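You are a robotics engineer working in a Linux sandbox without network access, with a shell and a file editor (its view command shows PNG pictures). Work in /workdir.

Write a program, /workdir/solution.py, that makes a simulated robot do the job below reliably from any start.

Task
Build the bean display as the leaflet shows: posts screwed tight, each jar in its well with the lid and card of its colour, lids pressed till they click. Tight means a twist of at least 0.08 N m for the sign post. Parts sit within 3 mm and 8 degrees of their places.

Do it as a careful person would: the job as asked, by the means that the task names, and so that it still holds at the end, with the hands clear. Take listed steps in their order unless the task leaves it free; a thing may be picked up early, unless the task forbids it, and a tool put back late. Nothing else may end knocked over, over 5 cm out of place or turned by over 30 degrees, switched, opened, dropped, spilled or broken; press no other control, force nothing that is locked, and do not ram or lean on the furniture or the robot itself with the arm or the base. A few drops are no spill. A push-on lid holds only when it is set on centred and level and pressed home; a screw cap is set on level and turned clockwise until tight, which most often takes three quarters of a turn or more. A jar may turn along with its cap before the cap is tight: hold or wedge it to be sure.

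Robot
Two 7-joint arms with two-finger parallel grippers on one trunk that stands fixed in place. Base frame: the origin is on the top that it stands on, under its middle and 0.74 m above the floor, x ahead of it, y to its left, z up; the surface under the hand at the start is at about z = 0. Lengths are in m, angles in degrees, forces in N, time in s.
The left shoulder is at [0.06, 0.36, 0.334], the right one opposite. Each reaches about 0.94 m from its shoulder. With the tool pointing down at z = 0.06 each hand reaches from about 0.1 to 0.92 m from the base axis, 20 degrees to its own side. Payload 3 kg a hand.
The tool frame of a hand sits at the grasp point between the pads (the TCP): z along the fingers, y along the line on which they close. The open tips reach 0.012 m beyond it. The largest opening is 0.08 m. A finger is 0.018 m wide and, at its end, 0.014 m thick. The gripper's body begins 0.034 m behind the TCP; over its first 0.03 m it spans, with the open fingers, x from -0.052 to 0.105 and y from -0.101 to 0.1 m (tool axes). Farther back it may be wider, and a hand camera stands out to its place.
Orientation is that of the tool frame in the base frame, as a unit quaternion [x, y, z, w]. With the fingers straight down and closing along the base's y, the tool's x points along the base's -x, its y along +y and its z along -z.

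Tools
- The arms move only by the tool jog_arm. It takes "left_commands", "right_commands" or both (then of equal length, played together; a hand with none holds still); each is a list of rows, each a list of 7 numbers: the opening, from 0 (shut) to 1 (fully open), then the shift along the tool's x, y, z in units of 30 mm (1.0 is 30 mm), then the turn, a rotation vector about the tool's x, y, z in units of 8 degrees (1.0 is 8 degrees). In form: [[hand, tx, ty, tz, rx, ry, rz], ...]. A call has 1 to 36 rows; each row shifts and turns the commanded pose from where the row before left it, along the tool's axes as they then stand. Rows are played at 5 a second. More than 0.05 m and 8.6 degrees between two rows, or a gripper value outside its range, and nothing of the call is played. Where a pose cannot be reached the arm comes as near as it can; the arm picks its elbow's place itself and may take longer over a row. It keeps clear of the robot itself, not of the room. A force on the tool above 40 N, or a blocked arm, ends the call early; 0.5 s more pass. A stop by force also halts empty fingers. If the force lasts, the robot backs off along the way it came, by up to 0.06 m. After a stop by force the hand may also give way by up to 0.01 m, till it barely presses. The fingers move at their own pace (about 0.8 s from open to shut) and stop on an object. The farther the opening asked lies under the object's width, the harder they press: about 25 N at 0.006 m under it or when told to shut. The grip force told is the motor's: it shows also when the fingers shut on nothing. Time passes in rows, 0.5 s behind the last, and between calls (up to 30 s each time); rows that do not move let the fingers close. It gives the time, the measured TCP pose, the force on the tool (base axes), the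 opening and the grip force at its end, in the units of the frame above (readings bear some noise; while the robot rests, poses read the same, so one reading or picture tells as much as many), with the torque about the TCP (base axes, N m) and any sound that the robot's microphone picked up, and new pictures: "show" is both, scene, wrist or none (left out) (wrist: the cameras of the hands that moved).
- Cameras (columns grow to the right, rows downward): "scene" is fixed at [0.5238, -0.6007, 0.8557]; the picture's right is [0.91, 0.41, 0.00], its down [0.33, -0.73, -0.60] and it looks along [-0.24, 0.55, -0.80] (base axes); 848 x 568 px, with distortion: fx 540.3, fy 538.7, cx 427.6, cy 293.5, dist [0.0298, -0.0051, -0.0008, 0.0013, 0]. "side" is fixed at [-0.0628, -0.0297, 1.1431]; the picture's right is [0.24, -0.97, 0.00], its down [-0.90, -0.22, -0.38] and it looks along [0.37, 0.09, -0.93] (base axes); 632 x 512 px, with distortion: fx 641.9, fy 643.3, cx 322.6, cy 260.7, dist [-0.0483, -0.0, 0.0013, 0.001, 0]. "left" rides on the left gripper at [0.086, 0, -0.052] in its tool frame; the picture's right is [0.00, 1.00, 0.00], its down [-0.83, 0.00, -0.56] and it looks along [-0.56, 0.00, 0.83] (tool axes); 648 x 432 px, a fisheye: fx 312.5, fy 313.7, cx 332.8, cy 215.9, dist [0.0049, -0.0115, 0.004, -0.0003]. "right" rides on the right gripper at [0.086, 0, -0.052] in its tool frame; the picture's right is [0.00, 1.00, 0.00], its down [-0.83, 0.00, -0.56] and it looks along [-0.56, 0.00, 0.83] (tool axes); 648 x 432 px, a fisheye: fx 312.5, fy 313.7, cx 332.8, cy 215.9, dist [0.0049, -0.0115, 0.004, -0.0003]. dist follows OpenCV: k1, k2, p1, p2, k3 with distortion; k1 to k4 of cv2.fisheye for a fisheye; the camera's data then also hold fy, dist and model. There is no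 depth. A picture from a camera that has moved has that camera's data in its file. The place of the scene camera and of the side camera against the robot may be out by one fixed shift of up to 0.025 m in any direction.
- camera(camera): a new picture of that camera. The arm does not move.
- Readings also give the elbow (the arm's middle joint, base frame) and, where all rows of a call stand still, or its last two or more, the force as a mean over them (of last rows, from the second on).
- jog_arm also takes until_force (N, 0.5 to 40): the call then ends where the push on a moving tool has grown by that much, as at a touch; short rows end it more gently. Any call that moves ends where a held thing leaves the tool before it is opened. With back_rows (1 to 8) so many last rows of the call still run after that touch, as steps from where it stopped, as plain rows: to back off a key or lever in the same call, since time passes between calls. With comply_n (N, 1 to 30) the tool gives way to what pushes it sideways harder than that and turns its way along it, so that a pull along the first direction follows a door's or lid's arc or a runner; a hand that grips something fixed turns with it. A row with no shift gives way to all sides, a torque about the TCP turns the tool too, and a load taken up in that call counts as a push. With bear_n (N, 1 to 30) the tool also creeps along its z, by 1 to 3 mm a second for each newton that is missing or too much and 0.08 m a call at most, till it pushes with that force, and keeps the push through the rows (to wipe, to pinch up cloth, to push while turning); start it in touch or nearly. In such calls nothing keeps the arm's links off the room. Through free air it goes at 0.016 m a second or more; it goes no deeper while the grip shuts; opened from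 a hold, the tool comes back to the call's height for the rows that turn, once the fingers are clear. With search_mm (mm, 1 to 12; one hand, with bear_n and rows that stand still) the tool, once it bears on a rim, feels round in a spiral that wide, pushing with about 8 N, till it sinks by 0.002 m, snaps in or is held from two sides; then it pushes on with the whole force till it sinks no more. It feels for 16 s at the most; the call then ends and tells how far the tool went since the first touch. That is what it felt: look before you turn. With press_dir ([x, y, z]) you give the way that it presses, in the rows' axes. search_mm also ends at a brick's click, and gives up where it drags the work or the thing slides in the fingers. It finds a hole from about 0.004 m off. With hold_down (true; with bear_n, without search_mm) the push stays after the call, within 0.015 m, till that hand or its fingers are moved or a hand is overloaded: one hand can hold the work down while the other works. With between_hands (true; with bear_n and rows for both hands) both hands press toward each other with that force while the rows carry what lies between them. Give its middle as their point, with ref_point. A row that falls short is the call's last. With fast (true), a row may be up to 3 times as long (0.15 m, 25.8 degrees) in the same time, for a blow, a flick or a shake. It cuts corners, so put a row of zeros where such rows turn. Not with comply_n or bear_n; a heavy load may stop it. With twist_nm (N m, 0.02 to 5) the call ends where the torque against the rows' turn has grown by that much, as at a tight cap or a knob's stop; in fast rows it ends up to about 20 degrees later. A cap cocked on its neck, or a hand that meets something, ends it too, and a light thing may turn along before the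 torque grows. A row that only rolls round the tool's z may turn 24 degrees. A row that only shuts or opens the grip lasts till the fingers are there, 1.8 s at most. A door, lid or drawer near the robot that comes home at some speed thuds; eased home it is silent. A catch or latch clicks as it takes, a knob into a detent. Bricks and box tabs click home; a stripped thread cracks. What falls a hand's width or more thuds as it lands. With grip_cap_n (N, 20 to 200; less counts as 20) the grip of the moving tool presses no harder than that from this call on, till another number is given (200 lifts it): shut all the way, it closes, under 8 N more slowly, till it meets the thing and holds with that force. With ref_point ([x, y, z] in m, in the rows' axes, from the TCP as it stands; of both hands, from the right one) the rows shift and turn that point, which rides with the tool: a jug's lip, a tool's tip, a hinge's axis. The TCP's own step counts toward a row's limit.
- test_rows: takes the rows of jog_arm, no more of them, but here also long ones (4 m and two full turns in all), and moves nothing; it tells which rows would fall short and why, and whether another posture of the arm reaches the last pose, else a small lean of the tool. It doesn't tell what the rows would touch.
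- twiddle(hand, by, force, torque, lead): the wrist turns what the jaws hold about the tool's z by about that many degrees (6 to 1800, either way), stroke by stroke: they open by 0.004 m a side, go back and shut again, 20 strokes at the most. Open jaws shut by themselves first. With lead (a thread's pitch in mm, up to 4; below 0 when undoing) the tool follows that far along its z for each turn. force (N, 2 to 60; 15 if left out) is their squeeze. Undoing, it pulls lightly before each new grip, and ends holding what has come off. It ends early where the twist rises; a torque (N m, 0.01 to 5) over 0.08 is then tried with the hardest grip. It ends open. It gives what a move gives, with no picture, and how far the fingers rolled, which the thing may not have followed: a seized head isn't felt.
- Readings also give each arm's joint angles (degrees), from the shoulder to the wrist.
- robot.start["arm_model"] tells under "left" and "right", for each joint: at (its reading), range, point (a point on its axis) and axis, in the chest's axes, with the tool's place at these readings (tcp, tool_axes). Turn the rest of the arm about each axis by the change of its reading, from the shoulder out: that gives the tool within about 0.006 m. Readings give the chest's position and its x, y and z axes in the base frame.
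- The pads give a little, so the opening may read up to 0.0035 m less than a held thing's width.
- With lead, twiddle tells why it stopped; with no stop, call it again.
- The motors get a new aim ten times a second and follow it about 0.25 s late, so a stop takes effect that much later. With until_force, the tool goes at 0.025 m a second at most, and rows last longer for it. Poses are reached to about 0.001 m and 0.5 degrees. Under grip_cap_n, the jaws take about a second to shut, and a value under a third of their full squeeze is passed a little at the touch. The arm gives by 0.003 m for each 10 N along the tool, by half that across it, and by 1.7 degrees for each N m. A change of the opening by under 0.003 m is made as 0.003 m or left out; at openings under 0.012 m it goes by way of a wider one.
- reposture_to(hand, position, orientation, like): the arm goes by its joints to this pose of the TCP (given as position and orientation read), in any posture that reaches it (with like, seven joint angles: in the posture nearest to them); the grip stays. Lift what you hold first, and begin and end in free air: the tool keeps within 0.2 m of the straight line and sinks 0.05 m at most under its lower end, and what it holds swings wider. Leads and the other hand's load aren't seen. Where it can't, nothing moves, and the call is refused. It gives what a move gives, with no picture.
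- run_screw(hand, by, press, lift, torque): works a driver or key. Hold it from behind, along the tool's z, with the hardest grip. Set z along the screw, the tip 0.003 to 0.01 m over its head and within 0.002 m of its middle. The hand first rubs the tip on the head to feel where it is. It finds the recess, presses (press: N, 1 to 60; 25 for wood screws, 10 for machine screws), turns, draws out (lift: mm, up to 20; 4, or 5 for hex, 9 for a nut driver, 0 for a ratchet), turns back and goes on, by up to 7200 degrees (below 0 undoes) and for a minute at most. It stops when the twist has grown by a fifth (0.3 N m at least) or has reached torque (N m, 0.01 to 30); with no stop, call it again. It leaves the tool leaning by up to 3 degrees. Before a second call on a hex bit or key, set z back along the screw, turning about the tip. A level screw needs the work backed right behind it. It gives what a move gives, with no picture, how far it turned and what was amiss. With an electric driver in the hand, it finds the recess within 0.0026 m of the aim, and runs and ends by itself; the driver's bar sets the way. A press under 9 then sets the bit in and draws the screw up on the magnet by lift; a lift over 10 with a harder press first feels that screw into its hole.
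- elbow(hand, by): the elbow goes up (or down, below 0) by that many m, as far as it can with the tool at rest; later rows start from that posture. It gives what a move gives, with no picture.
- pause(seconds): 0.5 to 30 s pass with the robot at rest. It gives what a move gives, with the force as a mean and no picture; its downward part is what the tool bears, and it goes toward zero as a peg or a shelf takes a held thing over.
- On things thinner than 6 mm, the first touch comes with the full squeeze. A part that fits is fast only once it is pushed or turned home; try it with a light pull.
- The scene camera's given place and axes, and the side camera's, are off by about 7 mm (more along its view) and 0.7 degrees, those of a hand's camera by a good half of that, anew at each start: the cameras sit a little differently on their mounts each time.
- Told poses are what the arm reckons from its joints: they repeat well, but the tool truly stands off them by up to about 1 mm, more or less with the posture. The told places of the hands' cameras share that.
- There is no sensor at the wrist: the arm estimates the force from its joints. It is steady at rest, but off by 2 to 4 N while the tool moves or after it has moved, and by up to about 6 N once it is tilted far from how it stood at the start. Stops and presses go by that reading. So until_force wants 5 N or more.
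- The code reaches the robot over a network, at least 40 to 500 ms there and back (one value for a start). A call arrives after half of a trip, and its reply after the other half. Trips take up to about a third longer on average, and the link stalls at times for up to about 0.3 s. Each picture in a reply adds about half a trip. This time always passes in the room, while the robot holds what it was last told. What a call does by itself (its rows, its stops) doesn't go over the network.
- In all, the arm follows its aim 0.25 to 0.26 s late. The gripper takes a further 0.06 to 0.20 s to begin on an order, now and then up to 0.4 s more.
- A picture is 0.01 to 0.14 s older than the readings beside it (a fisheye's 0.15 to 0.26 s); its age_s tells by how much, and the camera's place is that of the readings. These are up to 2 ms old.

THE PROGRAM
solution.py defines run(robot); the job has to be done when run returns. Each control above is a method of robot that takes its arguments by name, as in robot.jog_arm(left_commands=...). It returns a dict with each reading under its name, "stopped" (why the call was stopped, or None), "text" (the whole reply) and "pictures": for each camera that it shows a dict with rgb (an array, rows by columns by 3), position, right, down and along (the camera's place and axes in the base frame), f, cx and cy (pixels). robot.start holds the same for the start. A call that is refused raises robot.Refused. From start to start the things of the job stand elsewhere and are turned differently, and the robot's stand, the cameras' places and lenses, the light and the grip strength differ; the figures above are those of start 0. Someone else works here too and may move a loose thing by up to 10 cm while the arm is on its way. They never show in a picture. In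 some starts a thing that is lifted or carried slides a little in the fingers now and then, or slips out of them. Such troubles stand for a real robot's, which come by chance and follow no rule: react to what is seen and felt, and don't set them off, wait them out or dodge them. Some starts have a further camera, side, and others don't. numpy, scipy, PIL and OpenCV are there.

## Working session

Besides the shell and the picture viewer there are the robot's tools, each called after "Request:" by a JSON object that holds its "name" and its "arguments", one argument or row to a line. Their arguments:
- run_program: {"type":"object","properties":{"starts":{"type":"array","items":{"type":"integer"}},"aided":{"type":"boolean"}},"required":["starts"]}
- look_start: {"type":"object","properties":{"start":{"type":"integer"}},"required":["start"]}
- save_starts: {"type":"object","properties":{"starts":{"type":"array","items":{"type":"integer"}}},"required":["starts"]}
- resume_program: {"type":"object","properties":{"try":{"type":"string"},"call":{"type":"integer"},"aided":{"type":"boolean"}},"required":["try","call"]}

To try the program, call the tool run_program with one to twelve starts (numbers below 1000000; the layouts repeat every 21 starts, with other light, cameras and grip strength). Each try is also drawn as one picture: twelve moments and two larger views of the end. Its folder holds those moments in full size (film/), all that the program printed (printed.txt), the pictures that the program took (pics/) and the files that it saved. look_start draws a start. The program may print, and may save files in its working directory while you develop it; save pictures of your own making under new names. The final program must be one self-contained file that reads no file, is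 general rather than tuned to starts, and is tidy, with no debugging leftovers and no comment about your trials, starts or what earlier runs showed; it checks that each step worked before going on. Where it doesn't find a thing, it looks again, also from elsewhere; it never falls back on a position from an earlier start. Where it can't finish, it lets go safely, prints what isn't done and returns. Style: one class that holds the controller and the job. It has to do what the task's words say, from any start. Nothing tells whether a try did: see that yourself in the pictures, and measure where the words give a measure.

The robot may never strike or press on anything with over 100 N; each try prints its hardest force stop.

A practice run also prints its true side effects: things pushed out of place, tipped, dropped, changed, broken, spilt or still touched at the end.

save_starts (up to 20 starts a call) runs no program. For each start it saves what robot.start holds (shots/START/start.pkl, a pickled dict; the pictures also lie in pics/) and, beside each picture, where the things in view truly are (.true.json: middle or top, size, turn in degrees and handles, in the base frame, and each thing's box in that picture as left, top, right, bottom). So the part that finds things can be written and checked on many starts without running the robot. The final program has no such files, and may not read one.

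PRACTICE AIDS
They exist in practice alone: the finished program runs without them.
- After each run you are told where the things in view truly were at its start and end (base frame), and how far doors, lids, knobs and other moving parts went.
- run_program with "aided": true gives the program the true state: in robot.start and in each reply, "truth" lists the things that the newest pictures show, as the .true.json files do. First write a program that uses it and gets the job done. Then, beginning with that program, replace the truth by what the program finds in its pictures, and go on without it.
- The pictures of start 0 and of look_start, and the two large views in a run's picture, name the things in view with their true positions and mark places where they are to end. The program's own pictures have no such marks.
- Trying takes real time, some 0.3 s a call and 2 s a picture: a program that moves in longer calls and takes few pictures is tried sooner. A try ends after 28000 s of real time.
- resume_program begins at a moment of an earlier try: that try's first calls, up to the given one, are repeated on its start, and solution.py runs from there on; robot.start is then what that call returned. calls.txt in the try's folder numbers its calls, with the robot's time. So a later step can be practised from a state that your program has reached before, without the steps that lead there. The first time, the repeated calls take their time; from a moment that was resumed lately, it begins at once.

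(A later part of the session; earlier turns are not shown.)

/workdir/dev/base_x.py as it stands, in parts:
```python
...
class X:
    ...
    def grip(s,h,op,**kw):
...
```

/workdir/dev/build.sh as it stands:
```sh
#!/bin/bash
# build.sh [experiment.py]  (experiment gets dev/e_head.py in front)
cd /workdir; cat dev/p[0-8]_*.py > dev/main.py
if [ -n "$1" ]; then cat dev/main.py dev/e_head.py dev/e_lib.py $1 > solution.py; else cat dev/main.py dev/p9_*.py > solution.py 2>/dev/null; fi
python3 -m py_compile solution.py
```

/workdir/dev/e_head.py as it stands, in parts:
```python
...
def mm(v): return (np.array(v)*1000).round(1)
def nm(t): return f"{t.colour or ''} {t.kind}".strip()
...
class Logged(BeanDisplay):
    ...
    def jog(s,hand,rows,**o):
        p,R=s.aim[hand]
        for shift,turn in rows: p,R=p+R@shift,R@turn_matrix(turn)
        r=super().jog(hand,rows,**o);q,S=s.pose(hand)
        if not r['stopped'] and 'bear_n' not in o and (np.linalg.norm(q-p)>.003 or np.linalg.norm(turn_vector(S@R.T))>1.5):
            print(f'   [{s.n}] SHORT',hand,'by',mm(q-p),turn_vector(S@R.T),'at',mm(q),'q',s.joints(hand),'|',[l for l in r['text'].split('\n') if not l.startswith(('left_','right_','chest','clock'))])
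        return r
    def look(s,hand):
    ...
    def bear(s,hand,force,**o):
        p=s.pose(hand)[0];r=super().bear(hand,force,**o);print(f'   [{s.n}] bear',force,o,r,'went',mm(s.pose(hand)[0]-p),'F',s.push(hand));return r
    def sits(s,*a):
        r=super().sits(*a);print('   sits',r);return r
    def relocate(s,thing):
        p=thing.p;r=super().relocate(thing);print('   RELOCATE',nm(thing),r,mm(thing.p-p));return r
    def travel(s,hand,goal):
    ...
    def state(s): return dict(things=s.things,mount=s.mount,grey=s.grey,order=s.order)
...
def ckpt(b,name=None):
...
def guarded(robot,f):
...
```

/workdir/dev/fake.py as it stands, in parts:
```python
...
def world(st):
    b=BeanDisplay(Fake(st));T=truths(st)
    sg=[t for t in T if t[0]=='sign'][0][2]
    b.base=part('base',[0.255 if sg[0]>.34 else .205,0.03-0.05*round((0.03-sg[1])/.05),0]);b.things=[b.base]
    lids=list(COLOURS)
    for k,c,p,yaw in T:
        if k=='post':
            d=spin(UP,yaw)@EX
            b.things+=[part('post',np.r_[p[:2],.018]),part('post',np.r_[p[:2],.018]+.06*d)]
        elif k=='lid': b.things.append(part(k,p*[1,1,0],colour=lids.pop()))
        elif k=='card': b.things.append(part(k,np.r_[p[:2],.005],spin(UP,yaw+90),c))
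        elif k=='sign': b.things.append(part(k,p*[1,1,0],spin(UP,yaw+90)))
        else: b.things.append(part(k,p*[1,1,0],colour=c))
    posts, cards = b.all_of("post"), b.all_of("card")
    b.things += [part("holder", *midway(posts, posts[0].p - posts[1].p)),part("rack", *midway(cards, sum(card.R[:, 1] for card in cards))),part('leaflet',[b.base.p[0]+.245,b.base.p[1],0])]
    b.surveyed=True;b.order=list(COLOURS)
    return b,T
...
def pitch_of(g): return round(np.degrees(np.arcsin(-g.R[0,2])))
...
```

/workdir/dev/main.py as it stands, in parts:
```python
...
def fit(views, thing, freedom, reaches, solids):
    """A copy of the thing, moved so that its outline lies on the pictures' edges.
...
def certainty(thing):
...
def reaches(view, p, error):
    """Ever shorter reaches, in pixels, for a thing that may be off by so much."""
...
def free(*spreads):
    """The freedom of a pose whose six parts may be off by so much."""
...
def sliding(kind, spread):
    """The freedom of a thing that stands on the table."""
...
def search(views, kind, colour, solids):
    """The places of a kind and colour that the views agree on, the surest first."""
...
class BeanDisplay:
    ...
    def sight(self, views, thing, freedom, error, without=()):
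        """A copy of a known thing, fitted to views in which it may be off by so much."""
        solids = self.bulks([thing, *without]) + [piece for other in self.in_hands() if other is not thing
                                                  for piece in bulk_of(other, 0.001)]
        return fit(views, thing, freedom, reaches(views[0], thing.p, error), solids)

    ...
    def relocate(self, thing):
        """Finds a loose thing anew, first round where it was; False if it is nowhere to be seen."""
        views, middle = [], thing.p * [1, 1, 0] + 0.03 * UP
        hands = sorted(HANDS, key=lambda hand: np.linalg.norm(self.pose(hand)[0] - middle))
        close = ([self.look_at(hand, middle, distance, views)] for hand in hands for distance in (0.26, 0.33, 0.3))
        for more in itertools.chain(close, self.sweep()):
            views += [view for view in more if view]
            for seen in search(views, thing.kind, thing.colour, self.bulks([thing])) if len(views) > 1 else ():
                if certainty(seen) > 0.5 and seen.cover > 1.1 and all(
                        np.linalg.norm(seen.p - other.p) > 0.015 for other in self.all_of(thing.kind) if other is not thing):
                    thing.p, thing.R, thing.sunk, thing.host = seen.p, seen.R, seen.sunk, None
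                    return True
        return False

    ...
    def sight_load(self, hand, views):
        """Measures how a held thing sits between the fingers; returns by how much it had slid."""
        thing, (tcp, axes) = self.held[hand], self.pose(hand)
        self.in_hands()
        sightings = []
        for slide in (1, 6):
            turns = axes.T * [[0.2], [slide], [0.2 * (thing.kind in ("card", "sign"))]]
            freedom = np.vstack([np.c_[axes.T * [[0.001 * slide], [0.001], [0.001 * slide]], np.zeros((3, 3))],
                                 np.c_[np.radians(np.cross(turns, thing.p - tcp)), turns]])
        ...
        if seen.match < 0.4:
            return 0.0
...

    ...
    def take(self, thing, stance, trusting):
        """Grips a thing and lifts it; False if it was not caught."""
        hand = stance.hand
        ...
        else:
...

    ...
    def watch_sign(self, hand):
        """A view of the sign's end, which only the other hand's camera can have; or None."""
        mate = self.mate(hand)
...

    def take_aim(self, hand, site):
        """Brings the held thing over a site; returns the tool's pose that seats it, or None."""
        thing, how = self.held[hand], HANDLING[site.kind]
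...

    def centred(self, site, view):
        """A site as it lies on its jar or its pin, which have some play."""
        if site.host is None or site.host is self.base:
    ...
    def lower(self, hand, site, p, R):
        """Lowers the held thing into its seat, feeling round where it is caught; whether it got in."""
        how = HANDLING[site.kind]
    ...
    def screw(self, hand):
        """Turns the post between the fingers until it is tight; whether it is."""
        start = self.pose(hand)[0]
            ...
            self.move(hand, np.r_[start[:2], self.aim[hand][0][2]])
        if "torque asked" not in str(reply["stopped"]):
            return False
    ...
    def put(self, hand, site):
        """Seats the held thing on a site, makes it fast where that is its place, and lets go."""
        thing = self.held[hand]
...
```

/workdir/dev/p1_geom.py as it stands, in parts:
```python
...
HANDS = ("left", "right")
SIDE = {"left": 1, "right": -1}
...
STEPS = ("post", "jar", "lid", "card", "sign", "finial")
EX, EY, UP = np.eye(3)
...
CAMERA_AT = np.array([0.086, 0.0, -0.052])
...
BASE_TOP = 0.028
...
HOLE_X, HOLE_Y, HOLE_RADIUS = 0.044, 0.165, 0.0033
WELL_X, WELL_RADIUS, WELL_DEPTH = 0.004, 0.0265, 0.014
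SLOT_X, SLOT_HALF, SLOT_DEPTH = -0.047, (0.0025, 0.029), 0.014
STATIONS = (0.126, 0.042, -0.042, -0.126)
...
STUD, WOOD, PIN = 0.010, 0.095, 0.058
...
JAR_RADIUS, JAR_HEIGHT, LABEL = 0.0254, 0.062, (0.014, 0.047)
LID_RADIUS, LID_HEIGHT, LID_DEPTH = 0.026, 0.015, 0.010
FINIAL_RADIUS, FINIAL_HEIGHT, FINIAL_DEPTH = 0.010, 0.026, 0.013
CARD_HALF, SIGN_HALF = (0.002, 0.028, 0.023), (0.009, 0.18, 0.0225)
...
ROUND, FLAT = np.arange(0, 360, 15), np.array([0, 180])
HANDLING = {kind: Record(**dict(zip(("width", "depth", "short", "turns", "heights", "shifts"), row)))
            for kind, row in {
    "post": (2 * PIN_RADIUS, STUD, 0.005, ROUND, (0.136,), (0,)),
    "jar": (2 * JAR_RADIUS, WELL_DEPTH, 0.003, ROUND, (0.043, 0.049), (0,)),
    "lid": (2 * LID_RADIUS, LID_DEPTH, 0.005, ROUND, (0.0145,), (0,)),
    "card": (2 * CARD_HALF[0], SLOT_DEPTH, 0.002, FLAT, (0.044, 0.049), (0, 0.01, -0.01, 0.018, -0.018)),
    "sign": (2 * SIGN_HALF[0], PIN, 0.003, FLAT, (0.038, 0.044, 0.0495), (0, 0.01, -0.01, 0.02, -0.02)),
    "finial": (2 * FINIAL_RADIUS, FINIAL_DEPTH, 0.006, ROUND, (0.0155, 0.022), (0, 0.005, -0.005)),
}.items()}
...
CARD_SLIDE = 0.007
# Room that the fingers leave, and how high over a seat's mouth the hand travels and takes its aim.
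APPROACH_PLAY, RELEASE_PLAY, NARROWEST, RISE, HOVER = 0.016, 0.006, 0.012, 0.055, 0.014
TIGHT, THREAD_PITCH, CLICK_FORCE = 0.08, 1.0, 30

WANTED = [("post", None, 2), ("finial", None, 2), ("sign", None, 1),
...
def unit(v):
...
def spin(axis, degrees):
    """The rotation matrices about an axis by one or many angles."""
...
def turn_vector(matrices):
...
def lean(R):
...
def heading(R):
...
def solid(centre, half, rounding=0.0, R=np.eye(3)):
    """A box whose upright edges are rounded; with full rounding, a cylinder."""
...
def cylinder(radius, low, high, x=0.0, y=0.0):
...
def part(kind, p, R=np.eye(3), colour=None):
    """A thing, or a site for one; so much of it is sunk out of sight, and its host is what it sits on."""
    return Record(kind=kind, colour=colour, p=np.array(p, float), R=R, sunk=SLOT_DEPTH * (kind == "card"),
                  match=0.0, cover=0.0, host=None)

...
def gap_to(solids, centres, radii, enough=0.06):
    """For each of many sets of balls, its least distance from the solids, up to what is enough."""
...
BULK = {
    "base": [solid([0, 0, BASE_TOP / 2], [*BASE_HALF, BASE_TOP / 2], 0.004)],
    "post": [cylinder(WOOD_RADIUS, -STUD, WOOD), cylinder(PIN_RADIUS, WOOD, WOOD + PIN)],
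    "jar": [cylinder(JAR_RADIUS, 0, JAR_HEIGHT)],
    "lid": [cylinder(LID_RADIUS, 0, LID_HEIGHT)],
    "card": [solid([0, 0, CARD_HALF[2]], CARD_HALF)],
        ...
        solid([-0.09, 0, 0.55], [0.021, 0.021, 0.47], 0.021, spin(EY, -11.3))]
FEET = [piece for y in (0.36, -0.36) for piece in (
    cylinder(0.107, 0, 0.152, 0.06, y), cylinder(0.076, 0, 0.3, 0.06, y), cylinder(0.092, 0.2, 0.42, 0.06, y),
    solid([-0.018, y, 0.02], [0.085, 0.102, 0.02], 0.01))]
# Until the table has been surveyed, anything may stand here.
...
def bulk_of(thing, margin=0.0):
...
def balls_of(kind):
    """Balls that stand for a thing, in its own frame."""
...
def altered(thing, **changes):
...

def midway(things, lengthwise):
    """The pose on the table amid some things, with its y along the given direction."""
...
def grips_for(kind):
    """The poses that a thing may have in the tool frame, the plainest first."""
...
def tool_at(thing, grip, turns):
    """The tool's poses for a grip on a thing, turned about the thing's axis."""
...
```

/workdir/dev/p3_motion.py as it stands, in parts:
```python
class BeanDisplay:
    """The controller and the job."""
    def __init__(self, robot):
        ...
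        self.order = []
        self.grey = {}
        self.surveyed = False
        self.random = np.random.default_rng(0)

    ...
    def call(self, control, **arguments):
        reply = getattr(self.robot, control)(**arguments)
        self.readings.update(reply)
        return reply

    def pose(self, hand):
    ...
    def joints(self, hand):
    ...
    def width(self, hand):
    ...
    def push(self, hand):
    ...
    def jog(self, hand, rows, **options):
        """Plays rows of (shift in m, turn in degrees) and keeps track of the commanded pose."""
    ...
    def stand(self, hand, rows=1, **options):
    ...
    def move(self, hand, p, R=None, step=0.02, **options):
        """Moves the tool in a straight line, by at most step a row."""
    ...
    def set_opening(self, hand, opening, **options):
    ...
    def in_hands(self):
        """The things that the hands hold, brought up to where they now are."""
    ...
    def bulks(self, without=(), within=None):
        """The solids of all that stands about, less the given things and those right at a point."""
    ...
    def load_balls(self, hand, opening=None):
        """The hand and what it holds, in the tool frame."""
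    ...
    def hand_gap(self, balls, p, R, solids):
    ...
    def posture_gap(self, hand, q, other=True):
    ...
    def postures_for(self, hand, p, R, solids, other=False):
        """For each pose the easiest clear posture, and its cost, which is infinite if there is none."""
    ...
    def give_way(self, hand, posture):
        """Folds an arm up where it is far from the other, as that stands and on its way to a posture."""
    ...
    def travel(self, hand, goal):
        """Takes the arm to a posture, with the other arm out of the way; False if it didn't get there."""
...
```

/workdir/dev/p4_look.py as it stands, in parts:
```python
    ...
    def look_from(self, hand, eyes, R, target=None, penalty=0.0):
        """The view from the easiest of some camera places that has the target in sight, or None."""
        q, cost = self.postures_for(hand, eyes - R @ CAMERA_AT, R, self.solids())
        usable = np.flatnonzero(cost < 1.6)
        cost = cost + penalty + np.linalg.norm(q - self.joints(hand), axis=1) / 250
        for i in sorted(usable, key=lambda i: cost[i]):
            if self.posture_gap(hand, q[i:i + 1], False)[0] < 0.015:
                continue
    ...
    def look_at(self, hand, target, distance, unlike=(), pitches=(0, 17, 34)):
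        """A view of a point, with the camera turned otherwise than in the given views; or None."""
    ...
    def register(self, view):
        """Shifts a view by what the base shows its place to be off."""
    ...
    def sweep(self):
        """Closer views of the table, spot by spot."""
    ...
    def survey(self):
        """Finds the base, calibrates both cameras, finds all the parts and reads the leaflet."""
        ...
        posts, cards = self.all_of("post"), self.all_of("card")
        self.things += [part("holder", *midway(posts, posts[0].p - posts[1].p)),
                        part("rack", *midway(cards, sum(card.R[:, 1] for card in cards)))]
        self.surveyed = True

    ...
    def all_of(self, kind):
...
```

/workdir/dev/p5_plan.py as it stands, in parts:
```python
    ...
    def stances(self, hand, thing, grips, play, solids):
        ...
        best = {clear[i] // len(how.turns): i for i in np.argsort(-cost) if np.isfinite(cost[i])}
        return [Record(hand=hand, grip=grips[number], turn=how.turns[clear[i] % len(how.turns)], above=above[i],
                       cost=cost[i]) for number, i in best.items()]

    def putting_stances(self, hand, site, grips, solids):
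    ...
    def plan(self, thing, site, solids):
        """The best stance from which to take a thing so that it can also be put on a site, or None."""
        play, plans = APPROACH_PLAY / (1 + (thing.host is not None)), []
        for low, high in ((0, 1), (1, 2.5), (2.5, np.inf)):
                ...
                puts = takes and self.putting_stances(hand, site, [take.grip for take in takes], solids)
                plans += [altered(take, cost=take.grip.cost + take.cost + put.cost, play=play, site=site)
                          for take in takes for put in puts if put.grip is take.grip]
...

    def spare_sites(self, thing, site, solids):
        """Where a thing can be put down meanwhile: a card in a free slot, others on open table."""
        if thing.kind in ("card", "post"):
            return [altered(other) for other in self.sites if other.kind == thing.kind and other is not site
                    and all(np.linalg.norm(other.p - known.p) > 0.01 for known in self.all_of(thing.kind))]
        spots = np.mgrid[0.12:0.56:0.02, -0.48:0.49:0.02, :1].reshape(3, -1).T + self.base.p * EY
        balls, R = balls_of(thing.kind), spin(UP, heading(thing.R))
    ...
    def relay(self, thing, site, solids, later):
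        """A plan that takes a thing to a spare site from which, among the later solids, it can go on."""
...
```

```bash
cd /workdir/dev; cp -r /workdir/dev /tmp/dev_backup_a 2>/dev/null; python3 - <<'EOF'
s=open('p1_geom.py').read()
s=s.replace('''    "finial": (2 * FINIAL_RADIUS, FINIAL_DEPTH, 0.006, ROUND''','''    "finial": (2 * FINIAL_RADIUS, FINIAL_DEPTH, 0.004, ROUND''')
s=s.replace("0.016, 0.006, 0.012, 0.055, 0.014\n","0.016, 0.006, 0.012, 0.055, 0.028\n")
s=s.replace("TIGHT, THREAD_PITCH, CLICK_FORCE = 0.08, 1.0, 30\n","""TIGHT, THREAD_PITCH, THREAD_TURN, CLICK_FORCE = 0.08, 1.0, 1000, 30
# How far the arm gives for each newton, and how far the rack may be slid out of a pedestal's way.
GIVE, RACK_SHIFT = 0.0003, 0.033
PEDESTALS = np.array([[0.06, 0.36, 0], [0.06, -0.36, 0]])
""")
s=s.replace("match=0.0, cover=0.0, host=None)","match=0.0, cover=0.0, host=None, parked=False)")
s=s.replace('''FEET = [piece for y in (0.36, -0.36) for piece in (
    cylinder(0.107, 0, 0.152, 0.06, y), cylinder(0.076, 0, 0.3, 0.06, y), cylinder(0.092, 0.2, 0.42, 0.06, y),
    solid([-0.018, y, 0.02], [0.085, 0.102, 0.02], 0.01))]''','''FEET = [piece for x, y, _ in PEDESTALS for piece in (
    cylinder(0.107, 0, 0.152, x, y), cylinder(0.076, 0, 0.3, x, y), cylinder(0.092, 0.2, 0.42, x, y),
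    solid([x - 0.078, y, 0.02], [0.085, 0.102, 0.02], 0.01))]''')
s=s.replace('''def midway(''','''def root(thing):
    """What a thing sits on in the end, short of the table."""
    return thing if thing.host is None else root(thing.host)


def midway(''')
open('p1_geom.py','w').write(s)

s=open('p3_motion.py').read()
s=s.replace("        self.grey = {}\n","        self.grey = {}\n        self.heard = \"\"\n")
s=s.replace("        self.readings.update(reply)\n","        self.readings.update(reply)\n        self.heard += str(reply.get(\"heard\", \"\"))\n")
open('p3_motion.py','w').write(s)

s=open('p4_look.py').read()
s=s.replace('''        q, cost = self.postures_for(hand, eyes - R @ CAMERA_AT, R, self.solids())
''','''        busy = self.held[self.mate(hand)] is not None
        q, cost = self.postures_for(hand, eyes - R @ CAMERA_AT, R, self.solids(), busy)
''').replace("if self.posture_gap(hand, q[i:i + 1], False)[0] < 0.015:","if self.posture_gap(hand, q[i:i + 1], busy)[0] < 0.015:")
s=s.replace('''        self.things += [part("holder", *midway(posts, posts[0].p - posts[1].p)),
                        part("rack", *midway(cards, sum(card.R[:, 1] for card in cards)))]
''','''        for kind, contents, lengthwise in (("holder", posts, posts[0].p - posts[1].p),
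                                           ("rack", cards, sum(card.R[:, 1] for card in cards))):
            self.things.append(part(kind, *midway(contents, lengthwise)))
            for thing in contents:
                thing.host = self.things[-1]
''')
open('p4_look.py','w').write(s)

s=open('p5_plan.py').read()
s=s.replace("APPROACH_PLAY / (1 + (thing.host is not None)), []","APPROACH_PLAY / (1 + (root(thing) is self.base)), []")
s=s.replace('''            return [altered(other) for other in self.sites if other.kind == thing.kind and other is not site
                    and all(np.linalg.norm(other.p - known.p) > 0.01 for known in self.all_of(thing.kind))]
''','''            return [altered(other) for other in self.sites
                    if other.kind == thing.kind and other is not site and not self.standing_on(other)]
''')
s=s.replace('''    def spare_sites(''','''    def easiest_stance(self, thing, grips, solids):
        """The best stance of either hand from which to grip a thing where it is, or None."""
        stances = [stance for hand in HANDS
                   for stance in self.stances(hand, thing, grips, APPROACH_PLAY, solids + bulk_of(thing))]
        return min(stances, key=lambda stance: stance.cost + stance.grip.cost, default=None)

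    def standing_on(self, site):
        return [thing for thing in self.all_of(site.kind) if np.linalg.norm(thing.p - site.p) < 0.012]

    def spare_sites(''')
s=s.replace('''above=above[i],
                       cost=cost[i])''','''above=above[i],
                       play=play, cost=cost[i])''').replace("take.cost + put.cost, play=play, site=site)","take.cost + put.cost, site=site)")
open('p5_plan.py','w').write(s)
EOF
cat > p6_handle.py <<'EOF'

    # ------------------------------------------------------------------------------- keeping track

    def sight(self, views, thing, freedom, error, without=()):
        """A copy of a known thing, fitted to views in which it may be off by so much."""
        solids = self.bulks([thing, *without]) + [piece for other in self.in_hands() if other is not thing
                                                  for piece in bulk_of(other, 0.001)]
        return fit(views, thing, freedom, reaches(views[0], thing.p, error), solids)

    def displace(self, thing, p, R):
        """Puts a thing at a new pose, with what it sits on and all else that sits there or is to."""
        origin, turn, bottom = thing.p, spin(UP, heading(R) - heading(thing.R)), root(thing)
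        for other in self.things + self.sites:
            if root(other) is bottom:
                other.p, other.R = p + turn @ (other.p - origin), turn @ other.R

    def track_base(self, view):
        """Follows the base, which is loose; False if the view shows that it is not where it was."""
        seen = self.sight([view], self.base, free(0.0015, 0.0015, 0, 0, 0, 0.4), 0.003)
        if seen.match > 0.5 and seen.cover > 0.06:
            self.displace(self.base, seen.p, seen.R)
        return seen.match > 0.3 or seen.cover < 0.1

    def relocate(self, thing):
        """Finds a loose thing anew, first round where it was; False if it is nowhere to be seen."""
        views, middle = [], thing.p * [1, 1, 0] + 0.03 * UP
        hands = sorted(HANDS, key=lambda hand: np.linalg.norm(self.pose(hand)[0] - middle))
        close = ([self.look_at(hand, middle, distance, views)] for hand in hands for distance in (0.26, 0.33, 0.3))
        for more in itertools.chain(close, self.sweep()):
            views += [view for view in more if view]
            if len(views) < 2:
                continue
            if self.confirms(views, thing):
                return True
            for seen in search(views, thing.kind, thing.colour, self.bulks([thing])):
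                if certainty(seen) > 0.5 and seen.cover > 1.1 and all(
                        np.linalg.norm(seen.p - other.p) > 0.015 for other in self.all_of(thing.kind) if other is not thing):
                    if thing.host is not None and root(thing) is not self.base:
                        self.displace(thing, seen.p, seen.R)
                    else:
                        thing.p, thing.R, thing.sunk, thing.host = seen.p, seen.R, seen.sunk, None
                    return True
        return False

    def confirms(self, views, thing):
        """Whether the views show a thing about where it is thought to be; if so, its place is brought up to date."""
        seen = self.sight(views, thing, sliding(thing.kind, 0.003), 0.005)
        if seen.match > 0.45 and seen.cover > 0.15:
            thing.p, thing.R = seen.p, seen.R
        thing.match, thing.cover = seen.match, seen.cover
        return seen.match > 0.45 and seen.cover > 0.15

    def holds(self, hand, kind):
        return abs(self.width(hand) - HANDLING[kind].width + 0.0004) < 0.002

    def sight_load(self, hand, views):
        """Measures how a held thing sits between the fingers; returns by how much it had slid."""
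        thing, (tcp, axes) = self.held[hand], self.pose(hand)
        self.in_hands()
        sightings = []
        for slide in (1, 6):
            turns = axes.T * [[0.2], [slide], [0.2 * (thing.kind in ("card", "sign"))]]
            freedom = np.vstack([np.c_[axes.T * [[0.001 * slide], [0.001], [0.001 * slide]], np.zeros((3, 3))],
                                 np.c_[np.radians(np.cross(turns, thing.p - tcp)), turns]])
            sightings.append(self.sight(views, thing, freedom, 0.002 + 0.002 * slide))
        seen = sightings[int(sightings[1].match > sightings[0].match + 0.1)]
        if seen.match < 0.4:
            return 0.0
        thing.grip = Record(p=(seen.p - tcp) @ axes, R=axes.T @ seen.R)
        return np.linalg.norm(seen.p - thing.p) + 0.05 * np.linalg.norm(np.radians(turn_vector(seen.R @ thing.R.T)))

    # ----------------------------------------------------------------------- taking and letting go

    def reach(self, thing, stance, trusting):
        """Brings the open fingers round a thing; False if it isn't there or they don't get there."""
        hand = stance.hand
        self.set_opening(hand, max(HANDLING[thing.kind].width + stance.play, NARROWEST))
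        if self.travel(hand, stance.above):
            if not self.confirms([self.look(hand)], thing) and (thing.cover > 0.3 or not trusting):
                return False
            p, R = tool_at(thing, stance.grip, stance.turn)
            if not self.move(hand, p + 0.03 * UP, R, step=0.012, until_force=10)["stopped"]:
                self.move(hand, p, R, step=0.004, until_force=9)
            if np.linalg.norm(self.pose(hand)[0] - p) < 0.003:
                return True
            self.rise(hand, thing.kind)
        self.balked[hand].append(stance.above)
        return False

    def take(self, thing, stance, trusting):
        """Grips a thing and lifts it; False if it was not caught."""
        hand = stance.hand
        if not self.reach(thing, stance, trusting):
            return False
        opening = self.opening[hand]
        self.set_opening(hand, 0, rows=2)
        if self.holds(hand, thing.kind):
            tcp, axes = self.pose(hand)
            thing.grip = Record(p=(thing.p - tcp) @ axes * [1, 0, 1], R=stance.grip.R)
            thing.origin = altered(thing, origin=None)
            self.held[hand], thing.sunk, thing.host = thing, 0.0, None
        else:
            self.set_opening(hand, opening)
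        self.rise(hand, thing.kind)
        return self.held[hand] is not None

    def rise(self, hand, kind):
        steps = [0.004] * 5 + [(HANDLING[kind].depth + RISE - 0.02) / 6] * 6
        self.jog(hand, [(step * UP @ self.aim[hand][1], np.zeros(3)) for step in steps])

    def let_go(self, hand):
        thing = self.held[hand]
        self.in_hands()
        self.held[hand] = None
        self.set_opening(hand, max(HANDLING[thing.kind].width + RELEASE_PLAY, NARROWEST), rows=2)
        self.rise(hand, thing.kind)

    # ------------------------------------------------------------------------------------- seating

    def bear(self, hand, force, **options):
        """Presses straight down and takes the load off again; returns the height that the tool sank to."""
        down = -UP @ self.pose(hand)[1]
        self.stand(hand, 12, bear_n=force, press_dir=down.tolist(), **options)
        height = self.pose(hand)[0][2]
        self.jog(hand, [(-down * GIVE * max(self.push(hand)[2], 0), np.zeros(3))])
        self.aim[hand] = self.pose(hand)
        return height

    def watch_sign(self, hand):
        """A view of the sign's end, which only the other hand's camera can have; or None."""
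        mate = self.mate(hand)
        end = self.base.p + self.base.R @ [HOLE_X, SIDE[mate] * HOLE_Y, BASE_TOP + WOOD + PIN + HOVER]
        for distance in (0.2, 0.27):
            view = self.look_at(mate, end, distance)
            if view:
                return self.register(view)
        return None

    def take_aim(self, hand, site):
        """Brings the held thing over a site; returns the tool's pose that seats it, or None."""
        thing, how = self.held[hand], HANDLING[site.kind]
        for _ in range(3):
            stances = self.putting_stances(hand, site, [thing.grip], self.solids())
            if not stances or not self.holds(hand, thing.kind):
                return None
            self.last_stance = stances[0]
            if not self.travel(hand, stances[0].above):
                self.balked[hand].append(stances[0].above)
                continue
            p, R = tool_at(site, thing.grip, stances[0].turn)
            self.move(hand, p + (how.depth + HOVER) * UP, R, step=0.012, until_force=10)
            views = [self.look(hand)]
            if not self.holds(hand, thing.kind):
                return None
            self.track_base(views[0])
            if thing.kind == "sign" and root(site) is self.base:
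                views += filter(None, [self.watch_sign(hand)])
            if self.sight_load(hand, views) < 0.005:
                return tool_at(self.centred(site, views[0]), thing.grip, stances[0].turn)
            self.rise(hand, thing.kind)
        return None

    def centred(self, site, view):
        """A site as it lies on its jar or its pin, which have some play."""
        if site.host is None or site.host.kind not in ("jar", "post"):
            return site
        host = site.host.thing
        shown = altered(host, kind="pin") if host.kind == "post" else host
        seen = self.sight([view], shown, sliding(host.kind, 0.001), 0.003, [host])
        return altered(site, p=np.r_[(seen if seen.match > 0.5 and seen.cover > 0.3 else host).p[:2], site.p[2]])

    def lower(self, hand, site, p, R):
        """Lowers the held thing into its seat, feeling round where it is caught; whether it got in."""
        how = HANDLING[site.kind]
        end = p + CARD_SLIDE * UP if site.kind == "card" else p - 0.002 * UP
        enough = max(end[2], p[2]) + how.short
        self.move(hand, p + (how.depth + 0.003) * UP, R, step=0.004, until_force=10)
        touched = self.move(hand, end, R, step=0.0015, until_force=7)["stopped"]
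        height = self.pose(hand)[0][2]
        if height > enough and touched and site.host is not None and self.holds(hand, site.kind):
            height = self.bear(hand, 8, search_mm=3)
            if site.kind == "card" and height < end[2]:
                self.move(hand, np.r_[self.aim[hand][0][:2], end[2]], step=0.003)
        return height < enough and self.holds(hand, site.kind)

    def screw(self, hand):
        """Turns the post between the fingers until it is tight; whether it is."""
        start, rolled, tight = self.pose(hand)[0], 0.0, False
        for force, torque in ((20, 1.2), (20, 1.2), (60, 1.05), (60, 1.05)):
            reply = self.call("twiddle", hand=hand, by=1.25 * THREAD_TURN - min(rolled, THREAD_TURN), force=force,
                              torque=torque * TIGHT, lead=THREAD_PITCH)
            self.aim[hand], self.opening[hand] = self.pose(hand), self.width(hand)
            rolled += reply.get("fingers rolled", 0)
            tight = "torque asked" in str(reply["stopped"])
            if tight and rolled > 0.9 * THREAD_TURN:
                break
            self.move(hand, np.r_[start[:2], self.aim[hand][0][2]])
        if tight:
            self.call("twiddle", hand=hand, by=40, force=20, torque=1.6 * TIGHT)
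            self.aim[hand], self.opening[hand] = self.pose(hand), self.width(hand)
        return tight

    def press_home(self, hand, card):
        """Pushes a card down with the shut fingertips, as near its middle as they can get; whether it is home."""
        self.set_opening(hand, 0)
        R = self.aim[hand][1]
        tip = R @ [-0.009 * np.sign(R[2, 0].round(1)), 0, 0.012]
        shifts = np.array([0, 1, -1, 2, -2, 3, -3, 4, -4]) * 0.006
        goals = card.p + 2 * CARD_HALF[2] * UP - tip + shifts[:, None] * card.R[:, 1]
        gaps = np.min([self.hand_gap(self.load_balls(hand), goals + rise * UP, np.tile(R, (len(goals), 1, 1)),
                                     self.solids([card])) for rise in (0, 0.015, 0.03, 0.05)], 0)
        goal = goals[np.argmax(np.minimum(gaps, 0.003) - 0.01 * np.abs(shifts))]
        self.move(hand, np.r_[goal[:2], self.aim[hand][0][2]], until_force=10)
        self.move(hand, goal + 0.018 * UP, step=0.012, until_force=10)
        touched = self.move(hand, goal - 0.004 * UP, step=0.002, until_force=6)["stopped"]
        height = self.pose(hand)[0][2]
        if touched and height > goal[2] + 0.002:
            height = self.bear(hand, 14)
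        self.rise(hand, "card")
        return bool(touched) and height < goal[2] + 0.0025

    def put(self, hand, site):
        """Seats the held thing on a site, makes it fast where that is its place, and lets go."""
        thing, self.heard = self.held[hand], ""
        final = any(site is other for other in self.sites)
        for _ in range(4):
            aim = self.take_aim(hand, site)
            if aim is None:
                return False
            seated = self.lower(hand, site, *aim)
            if seated and final and site.kind == "lid":
                self.bear(hand, CLICK_FORCE)
                seated = "snap" in self.heard or "click" in self.heard
            if seated:
                if final and site.kind == "post" and lean(self.pose(hand)[1] * [1, -1, -1]) < 2:
                    site.tight = self.screw(hand)
                self.let_go(hand)
                thing.p, thing.R, thing.sunk, thing.host = site.p, site.R, site.sunk, site.host
                thing.parked = not final
                return True
            self.balked[hand].append(self.last_stance.above)
            self.rise(hand, site.kind)
        return False

    def sits(self, thing, view):
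        """Whether a view shows a thing upright in its place."""
        yaw = 1.5 * (thing.kind in ("card", "sign"))
        seen = self.sight([view], thing, free(0.002, 0.002, 0.002, 1.5, 1.5, yaw), 0.005)
        middle = BULK[thing.kind][-1].centre
        off = seen.p + seen.R @ middle - thing.p - thing.R @ middle
        return seen.match > 0.4 and seen.cover > 0.15 and np.linalg.norm(off) < 0.004 and lean(seen.R) < 5
EOF
cat > p7_job.py <<'EOF'

    # ------------------------------------------------------------------------------------- the job

    def lay_out(self):
        """The sites of all the parts, in the leaflet's order."""
        def site(kind, colour, host, x, y, z):
            return altered(part(kind, self.base.p + self.base.R @ [x, y, z], self.base.R, colour),
                           host=host, thing=None, tight=False)

        stations, ends, floor = list(zip(self.order, STATIONS)), (HOLE_Y, -HOLE_Y), BASE_TOP - WELL_DEPTH
        posts = [site("post", None, self.base, HOLE_X, y, BASE_TOP) for y in ends]
        jars = [site("jar", colour, self.base, WELL_X, y, floor) for colour, y in stations]
        lids = [site("lid", jar.colour, jar, WELL_X, y, floor + JAR_HEIGHT - LID_DEPTH)
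                for jar, y in zip(jars, STATIONS)]
        cards = [site("card", colour, self.base, SLOT_X, y, BASE_TOP - SLOT_DEPTH) for colour, y in stations]
        finials = [site("finial", None, post, HOLE_X, y, BASE_TOP + WOOD + PIN - FINIAL_DEPTH)
                   for post, y in zip(posts, ends)]
        self.sites = [*posts, *jars, *lids, *cards, site("sign", None, self.base, HOLE_X, 0, BASE_TOP + WOOD), *finials]

    def open_sites(self, kind):
        return [site for site in self.sites if site.kind == kind and site.thing is None]

    def parts_for(self, site):
        """The parts that may go to a site: of its colour, not yet built in, and with no other in the way."""
        return [thing for thing in self.all_of(site.kind) if thing.colour == site.colour
                and not any(other.thing is thing for other in self.sites)
                and all(other is thing and not thing.parked for other in self.standing_on(site))]

    def clear_ahead(self):
        """Moves parts that the growing display would hem in to open table."""
        for number, kind in enumerate(STEPS):
            earlier = [site for site in self.sites if site.kind in STEPS[:number]]
            gone = [thing for thing in self.things if thing.kind in STEPS[:number]]
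            for thing in self.all_of(kind) if kind in ("lid", "sign", "finial") else ():
                later = self.solids(gone + [thing]) + [piece for site in earlier for piece in bulk_of(site)]
                site = next(site for site in self.sites if (site.kind, site.colour) == (kind, thing.colour))
                if not any(self.easiest_stance(thing, grips, later)
                           for grips in (grips_for(kind)[:3], grips_for(kind)[3:])):
                    for trusting in (False, True):
                        plan = self.relay(thing, site, self.solids([thing]), later)
                        if plan is None or self.carry_out(thing, plan, trusting):
                            break

    def slide_rack(self):
        """Where a pedestal keeps the hands from a card, slides the rack a little way off by another card."""
        rack = self.all_of("rack")[0]
        cards = [card for card in self.all_of("card") if card.host is rack]
        pairs = [(card, self.easiest_stance(card, grips_for("card")[:12], self.solids([card]))) for card in cards]
        if all(stance for _, stance in pairs):
            return
        away = unit(min(rack.p - PEDESTALS, key=np.linalg.norm))
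        shifts, balls = RACK_SHIFT * spin(UP, [0, 30, -30, 55, -55]) @ away, balls_of("rack")
        room = gap_to(self.bulks([rack, *cards]), (rack.p + shifts)[:, None] + balls[:, :3] @ rack.R.T, balls[:, 3])
        for card, stance in sorted((pair for pair in pairs if pair[1]), key=lambda pair: pair[1].cost):
            if self.reach(card, stance, False):
                hand, opening = stance.hand, self.opening[stance.hand]
                self.set_opening(hand, 0, rows=2)
                start = self.pose(hand)[0]
                self.move(hand, self.aim[hand][0] + shifts[np.argmax(np.minimum(room, 0.008))], step=0.004, until_force=8)
                self.displace(card, card.p + (self.pose(hand)[0] - start) * [1, 1, 0], card.R)
                self.set_opening(hand, opening, rows=2)
                self.rise(hand, "card")
                return

    def choose(self, sites):
        """The part to move next and its plan. One that needs a relay goes first, while seats are free."""
        direct = []
        for site in sites:
            pairs = [(thing, self.plan(thing, site, self.solids([thing]))) for thing in self.parts_for(site)]
            direct += [pair for pair in pairs if pair[1]]
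            for thing, _ in pairs if not any(plan for _, plan in pairs) else ():
                plan = self.relay(thing, site, self.solids([thing]), self.solids([thing]))
                if plan:
                    return thing, plan

        def cost(pair):
            thing, plan = pair
            served = {id(other.site) for rival, other in direct if rival is not thing} - {id(plan.site)}
            return plan.cost - 20 * len(served) - 50 * (root(thing) is self.base)

        return min(direct, key=cost, default=None)

    def carry_out(self, thing, plan, trusting):
        """Takes a thing to the plan's site; where that fails, puts it back or finds out where it now is."""
        hand = plan.hand
        if self.take(thing, plan, trusting) and self.put(hand, plan.site):
            return True
        if self.held[hand] is not None and self.holds(hand, thing.kind) and self.put(hand, thing.origin):
            return False
        if self.held[hand] is not None:
            if self.holds(hand, thing.kind):
                raise RuntimeError(f"a {thing.kind} could be neither seated nor put back")
            self.in_hands()
            self.held[hand] = None
        if not self.relocate(thing):
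            raise RuntimeError(f"a {thing.kind} was lost")
        return False

    def finish(self, thing, site, hand):
        """Checks a part that was just let go on its site, and screws or presses it home; whether it is."""
        view = self.look(hand)
        self.track_base(view)
        if not self.sits(thing, view):
            if not self.relocate(thing):
                raise RuntimeError(f"a {thing.kind} was lost")
            if np.linalg.norm(thing.p - site.p) > 0.005:
                return False
        for _ in range(2 * (site.kind == "post")):
            stance = not site.tight and self.easiest_stance(thing, grips_for("post")[:1], self.solids([thing]))
            if stance and self.reach(thing, stance, True):
                site.tight = self.screw(stance.hand)
                self.rise(stance.hand, "post")
                self.track_base(self.look(stance.hand))
        if site.kind == "post" and not site.tight:
            raise RuntimeError("a post could not be screwed tight")
        if site.kind == "card":
            return self.travel(hand, self.last_stance.above) and self.press_home(hand, thing)
        return True

    def do_step(self, kind):
        """Builds in all the parts of one kind."""
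        failed = None
        for _ in range(14):
            sites = self.open_sites(kind)
            choice = sites and self.choose(sites)
            if not choice:
                break
            thing, plan = choice
            if not self.carry_out(thing, plan, thing is failed):
                failed = thing
            elif any(plan.site is site for site in sites) and self.finish(thing, plan.site, plan.hand):
                plan.site.thing = thing
        if self.open_sites(kind):
            raise RuntimeError(f"no way was found to seat each {kind}")

    def assemble(self):
        for kind in STEPS:
            if kind == "card":
                self.slide_rack()
            self.do_step(kind)

    def withdraw(self):
        """Sets down what a hand still holds, and takes both hands away from the work."""
        for hand, thing in self.held.items():
            if thing is not None:
                self.move(hand, self.aim[hand][0] * [1, 1, 0], step=0.01, until_force=7)
                self.let_go(hand)
        for hand in HANDS:
            self.give_way(hand, self.joints(self.mate(hand)))

    def build(self):
        try:
            self.survey()
            self.lay_out()
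            self.clear_ahead()
            self.assemble()
            print("The display is built.")
        except (RuntimeError, self.robot.Refused) as trouble:
            undone = [f"{site.colour or 'a'} {site.kind}" for site in self.sites if site.thing is None]
            print(f"Stopped, as {trouble}. Not built in: {', '.join(undone) or 'all parts'}.")
        self.withdraw()
EOF
cat > p9_run.py <<'EOF'


def run(robot):
    BeanDisplay(robot).build()
EOF
python3 - <<'EOF'
s=open('p3_motion.py').read()
s=s.replace("        self.grey = {}\n","        self.last_stance = None\n        self.grey = {}\n")
open('p3_motion.py','w').write(s)
s=open('e_head.py').read()
s=s.replace("""print(f'   [{s.n}] bear',force,o,r,'went'""","""print(f'   [{s.n}] bear',force,o,'sank',mm(r-p[2]),'went'""")
s=s.replace("    def sits(s,*a):","""    def press_home(s,hand,card):
        r=super().press_home(hand,card);print('   press_home',r,'top',mm(card.p[2]+.046));return r
    def sits(s,*a):""")
s=s.replace("r=super().sits(*a);print('   sits',r);return r","r=super().sits(*a)\n        if not r: print('   SITS FALSE')\n        return r")
s=s.replace("if not r['stopped'] and 'bear_n' not in o and (","if not r['stopped'] and 'bear_n' not in o and sys._getframe(1).f_code.co_name!='bear' and (")
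s=s.replace("if not l.startswith(('left_','right_','chest','clock'))]","if not l.startswith(('left_','right_','chest','clock')) and 'joints allow' not in l]")
open('e_head.py','w').write(s)
EOF
cat > e_all.py <<'EOF'
def run(robot):
    def f(b):
        try:
            if not b.surveyed:
                b.survey();ckpt(b,'survey');print(b.order,[(mm(m[:3]),m[3:]) for m in b.mount.values()])
                for t in b.things: print(nm(t),mm(t.p),round(heading(t.R),1),round(t.match,2),round(t.cover,1))
            if not b.sites: b.lay_out()
            if b.open_sites('post'): b.clear_ahead()
            b.assemble()
            ckpt(b,'end');print('DONE')
        finally:
            b.withdraw()
    guarded(robot,f)
EOF
cat > plantest.py <<'EOF'
from fake import *
for st in sys.argv[1:]:
    if '_' in st: b=state(st,'survey');b.sites=[]
    else: b,T=world(int(st))
    t0=time.time();out=[];b.lay_out()
    def carry_out(t,pl,tr):
        final=any(pl.site is s for s in b.sites)
        if not final or pl.cost>11 or t.kind=='post' and pitch_of(pl.grip): out.append(f"{t.kind[:2]}:{pl.hand[0]}{-pitch_of(pl.grip)} c{pl.cost:.0f}"+('' if final else f' RELAY{(t.p*1000).round()[:2]}->{(pl.site.p*1000).round()[:2]}'))
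        t.p,t.R,t.host,t.parked=pl.site.p,pl.site.R,pl.site.host,not final;return True
    def reach(card,stance,tr):
        out.append('SLIDE');rack=card.host;b.displace(card,card.p+RACK_SHIFT*unit(min(rack.p-PEDESTALS,key=np.linalg.norm)),card.R);raise StopIteration
    b.carry_out=carry_out;b.finish=lambda *a:True;b.reach=reach
    b.clear_ahead();out.append(f'({time.time()-t0:.0f}s)')
    for k in STEPS:
        try:
            if k=='card': b.slide_rack()
        except StopIteration: pass
        try: b.do_step(k)
        except RuntimeError as e: out.append('FAIL '+k+str([(t.p*1000).round()[:2] for t in b.all_of(k) if root(t) is not b.base]))
    print(st,b.base.p[:2],round(time.time()-t0),'s',' | '.join(out),flush=True)
EOF
python3 - <<'EOF'
s=open('fake.py').read()
s=s.replace("    b.surveyed=True;","    for t in posts: t.host=b.all_of('holder')[0]\n    for t in cards: t.host=b.all_of('rack')[0]\n    b.surveyed=True;")
open('fake.py','w').write(s)
EOF
./build.sh dev/e_all.py; export OMP_NUM_THREADS=1; (python3 plantest.py 20 0 4 6 > out/p1.txt 2>&1 &) ; python3 plantest.py 17 5 8 10; sleep 20; cat out/p1.txt
```

```text
Traceback (most recent call last):
  File "/workdir/dev/plantest.py", line 5, in <module>
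    t0=time.time();out=[];b.lay_out()
                          ~~~~~~~~~^^
  File "/workdir/dev/main.py", line 1461, in lay_out
    posts = [site("post", None, self.base, HOLE_X, y, BASE_TOP) for y in ends]
             ~~~~^^^^^^^^^^^^^^^^^^^^^^^^^^^^^^^^^^^^^^^^^^^^^^
  File "/workdir/dev/main.py", line 1457, in site
    return altered(part(kind, self.base.p + self.base.R @ [x, y, z], self.base.R, colour),
TypeError: altered() got multiple values for argument 'thing'Traceback (most recent call last):
  File "/workdir/dev/plantest.py", line 5, in <module>
    t0=time.time();out=[];b.lay_out()
                          ~~~~~~~~~^^
  File "/workdir/dev/main.py", line 1461, in lay_out
    posts = [site("post", None, self.base, HOLE_X, y, BASE_TOP) for y in ends]
             ~~~~^^^^^^^^^^^^^^^^^^^^^^^^^^^^^^^^^^^^^^^^^^^^^^
  File "/workdir/dev/main.py", line 1457, in site
    return altered(part(kind, self.base.p + self.base.R @ [x, y, z], self.base.R, colour),
                   host=host, thing=None, tight=False)
TypeError: altered() got multiple values for argument 'thing'
```

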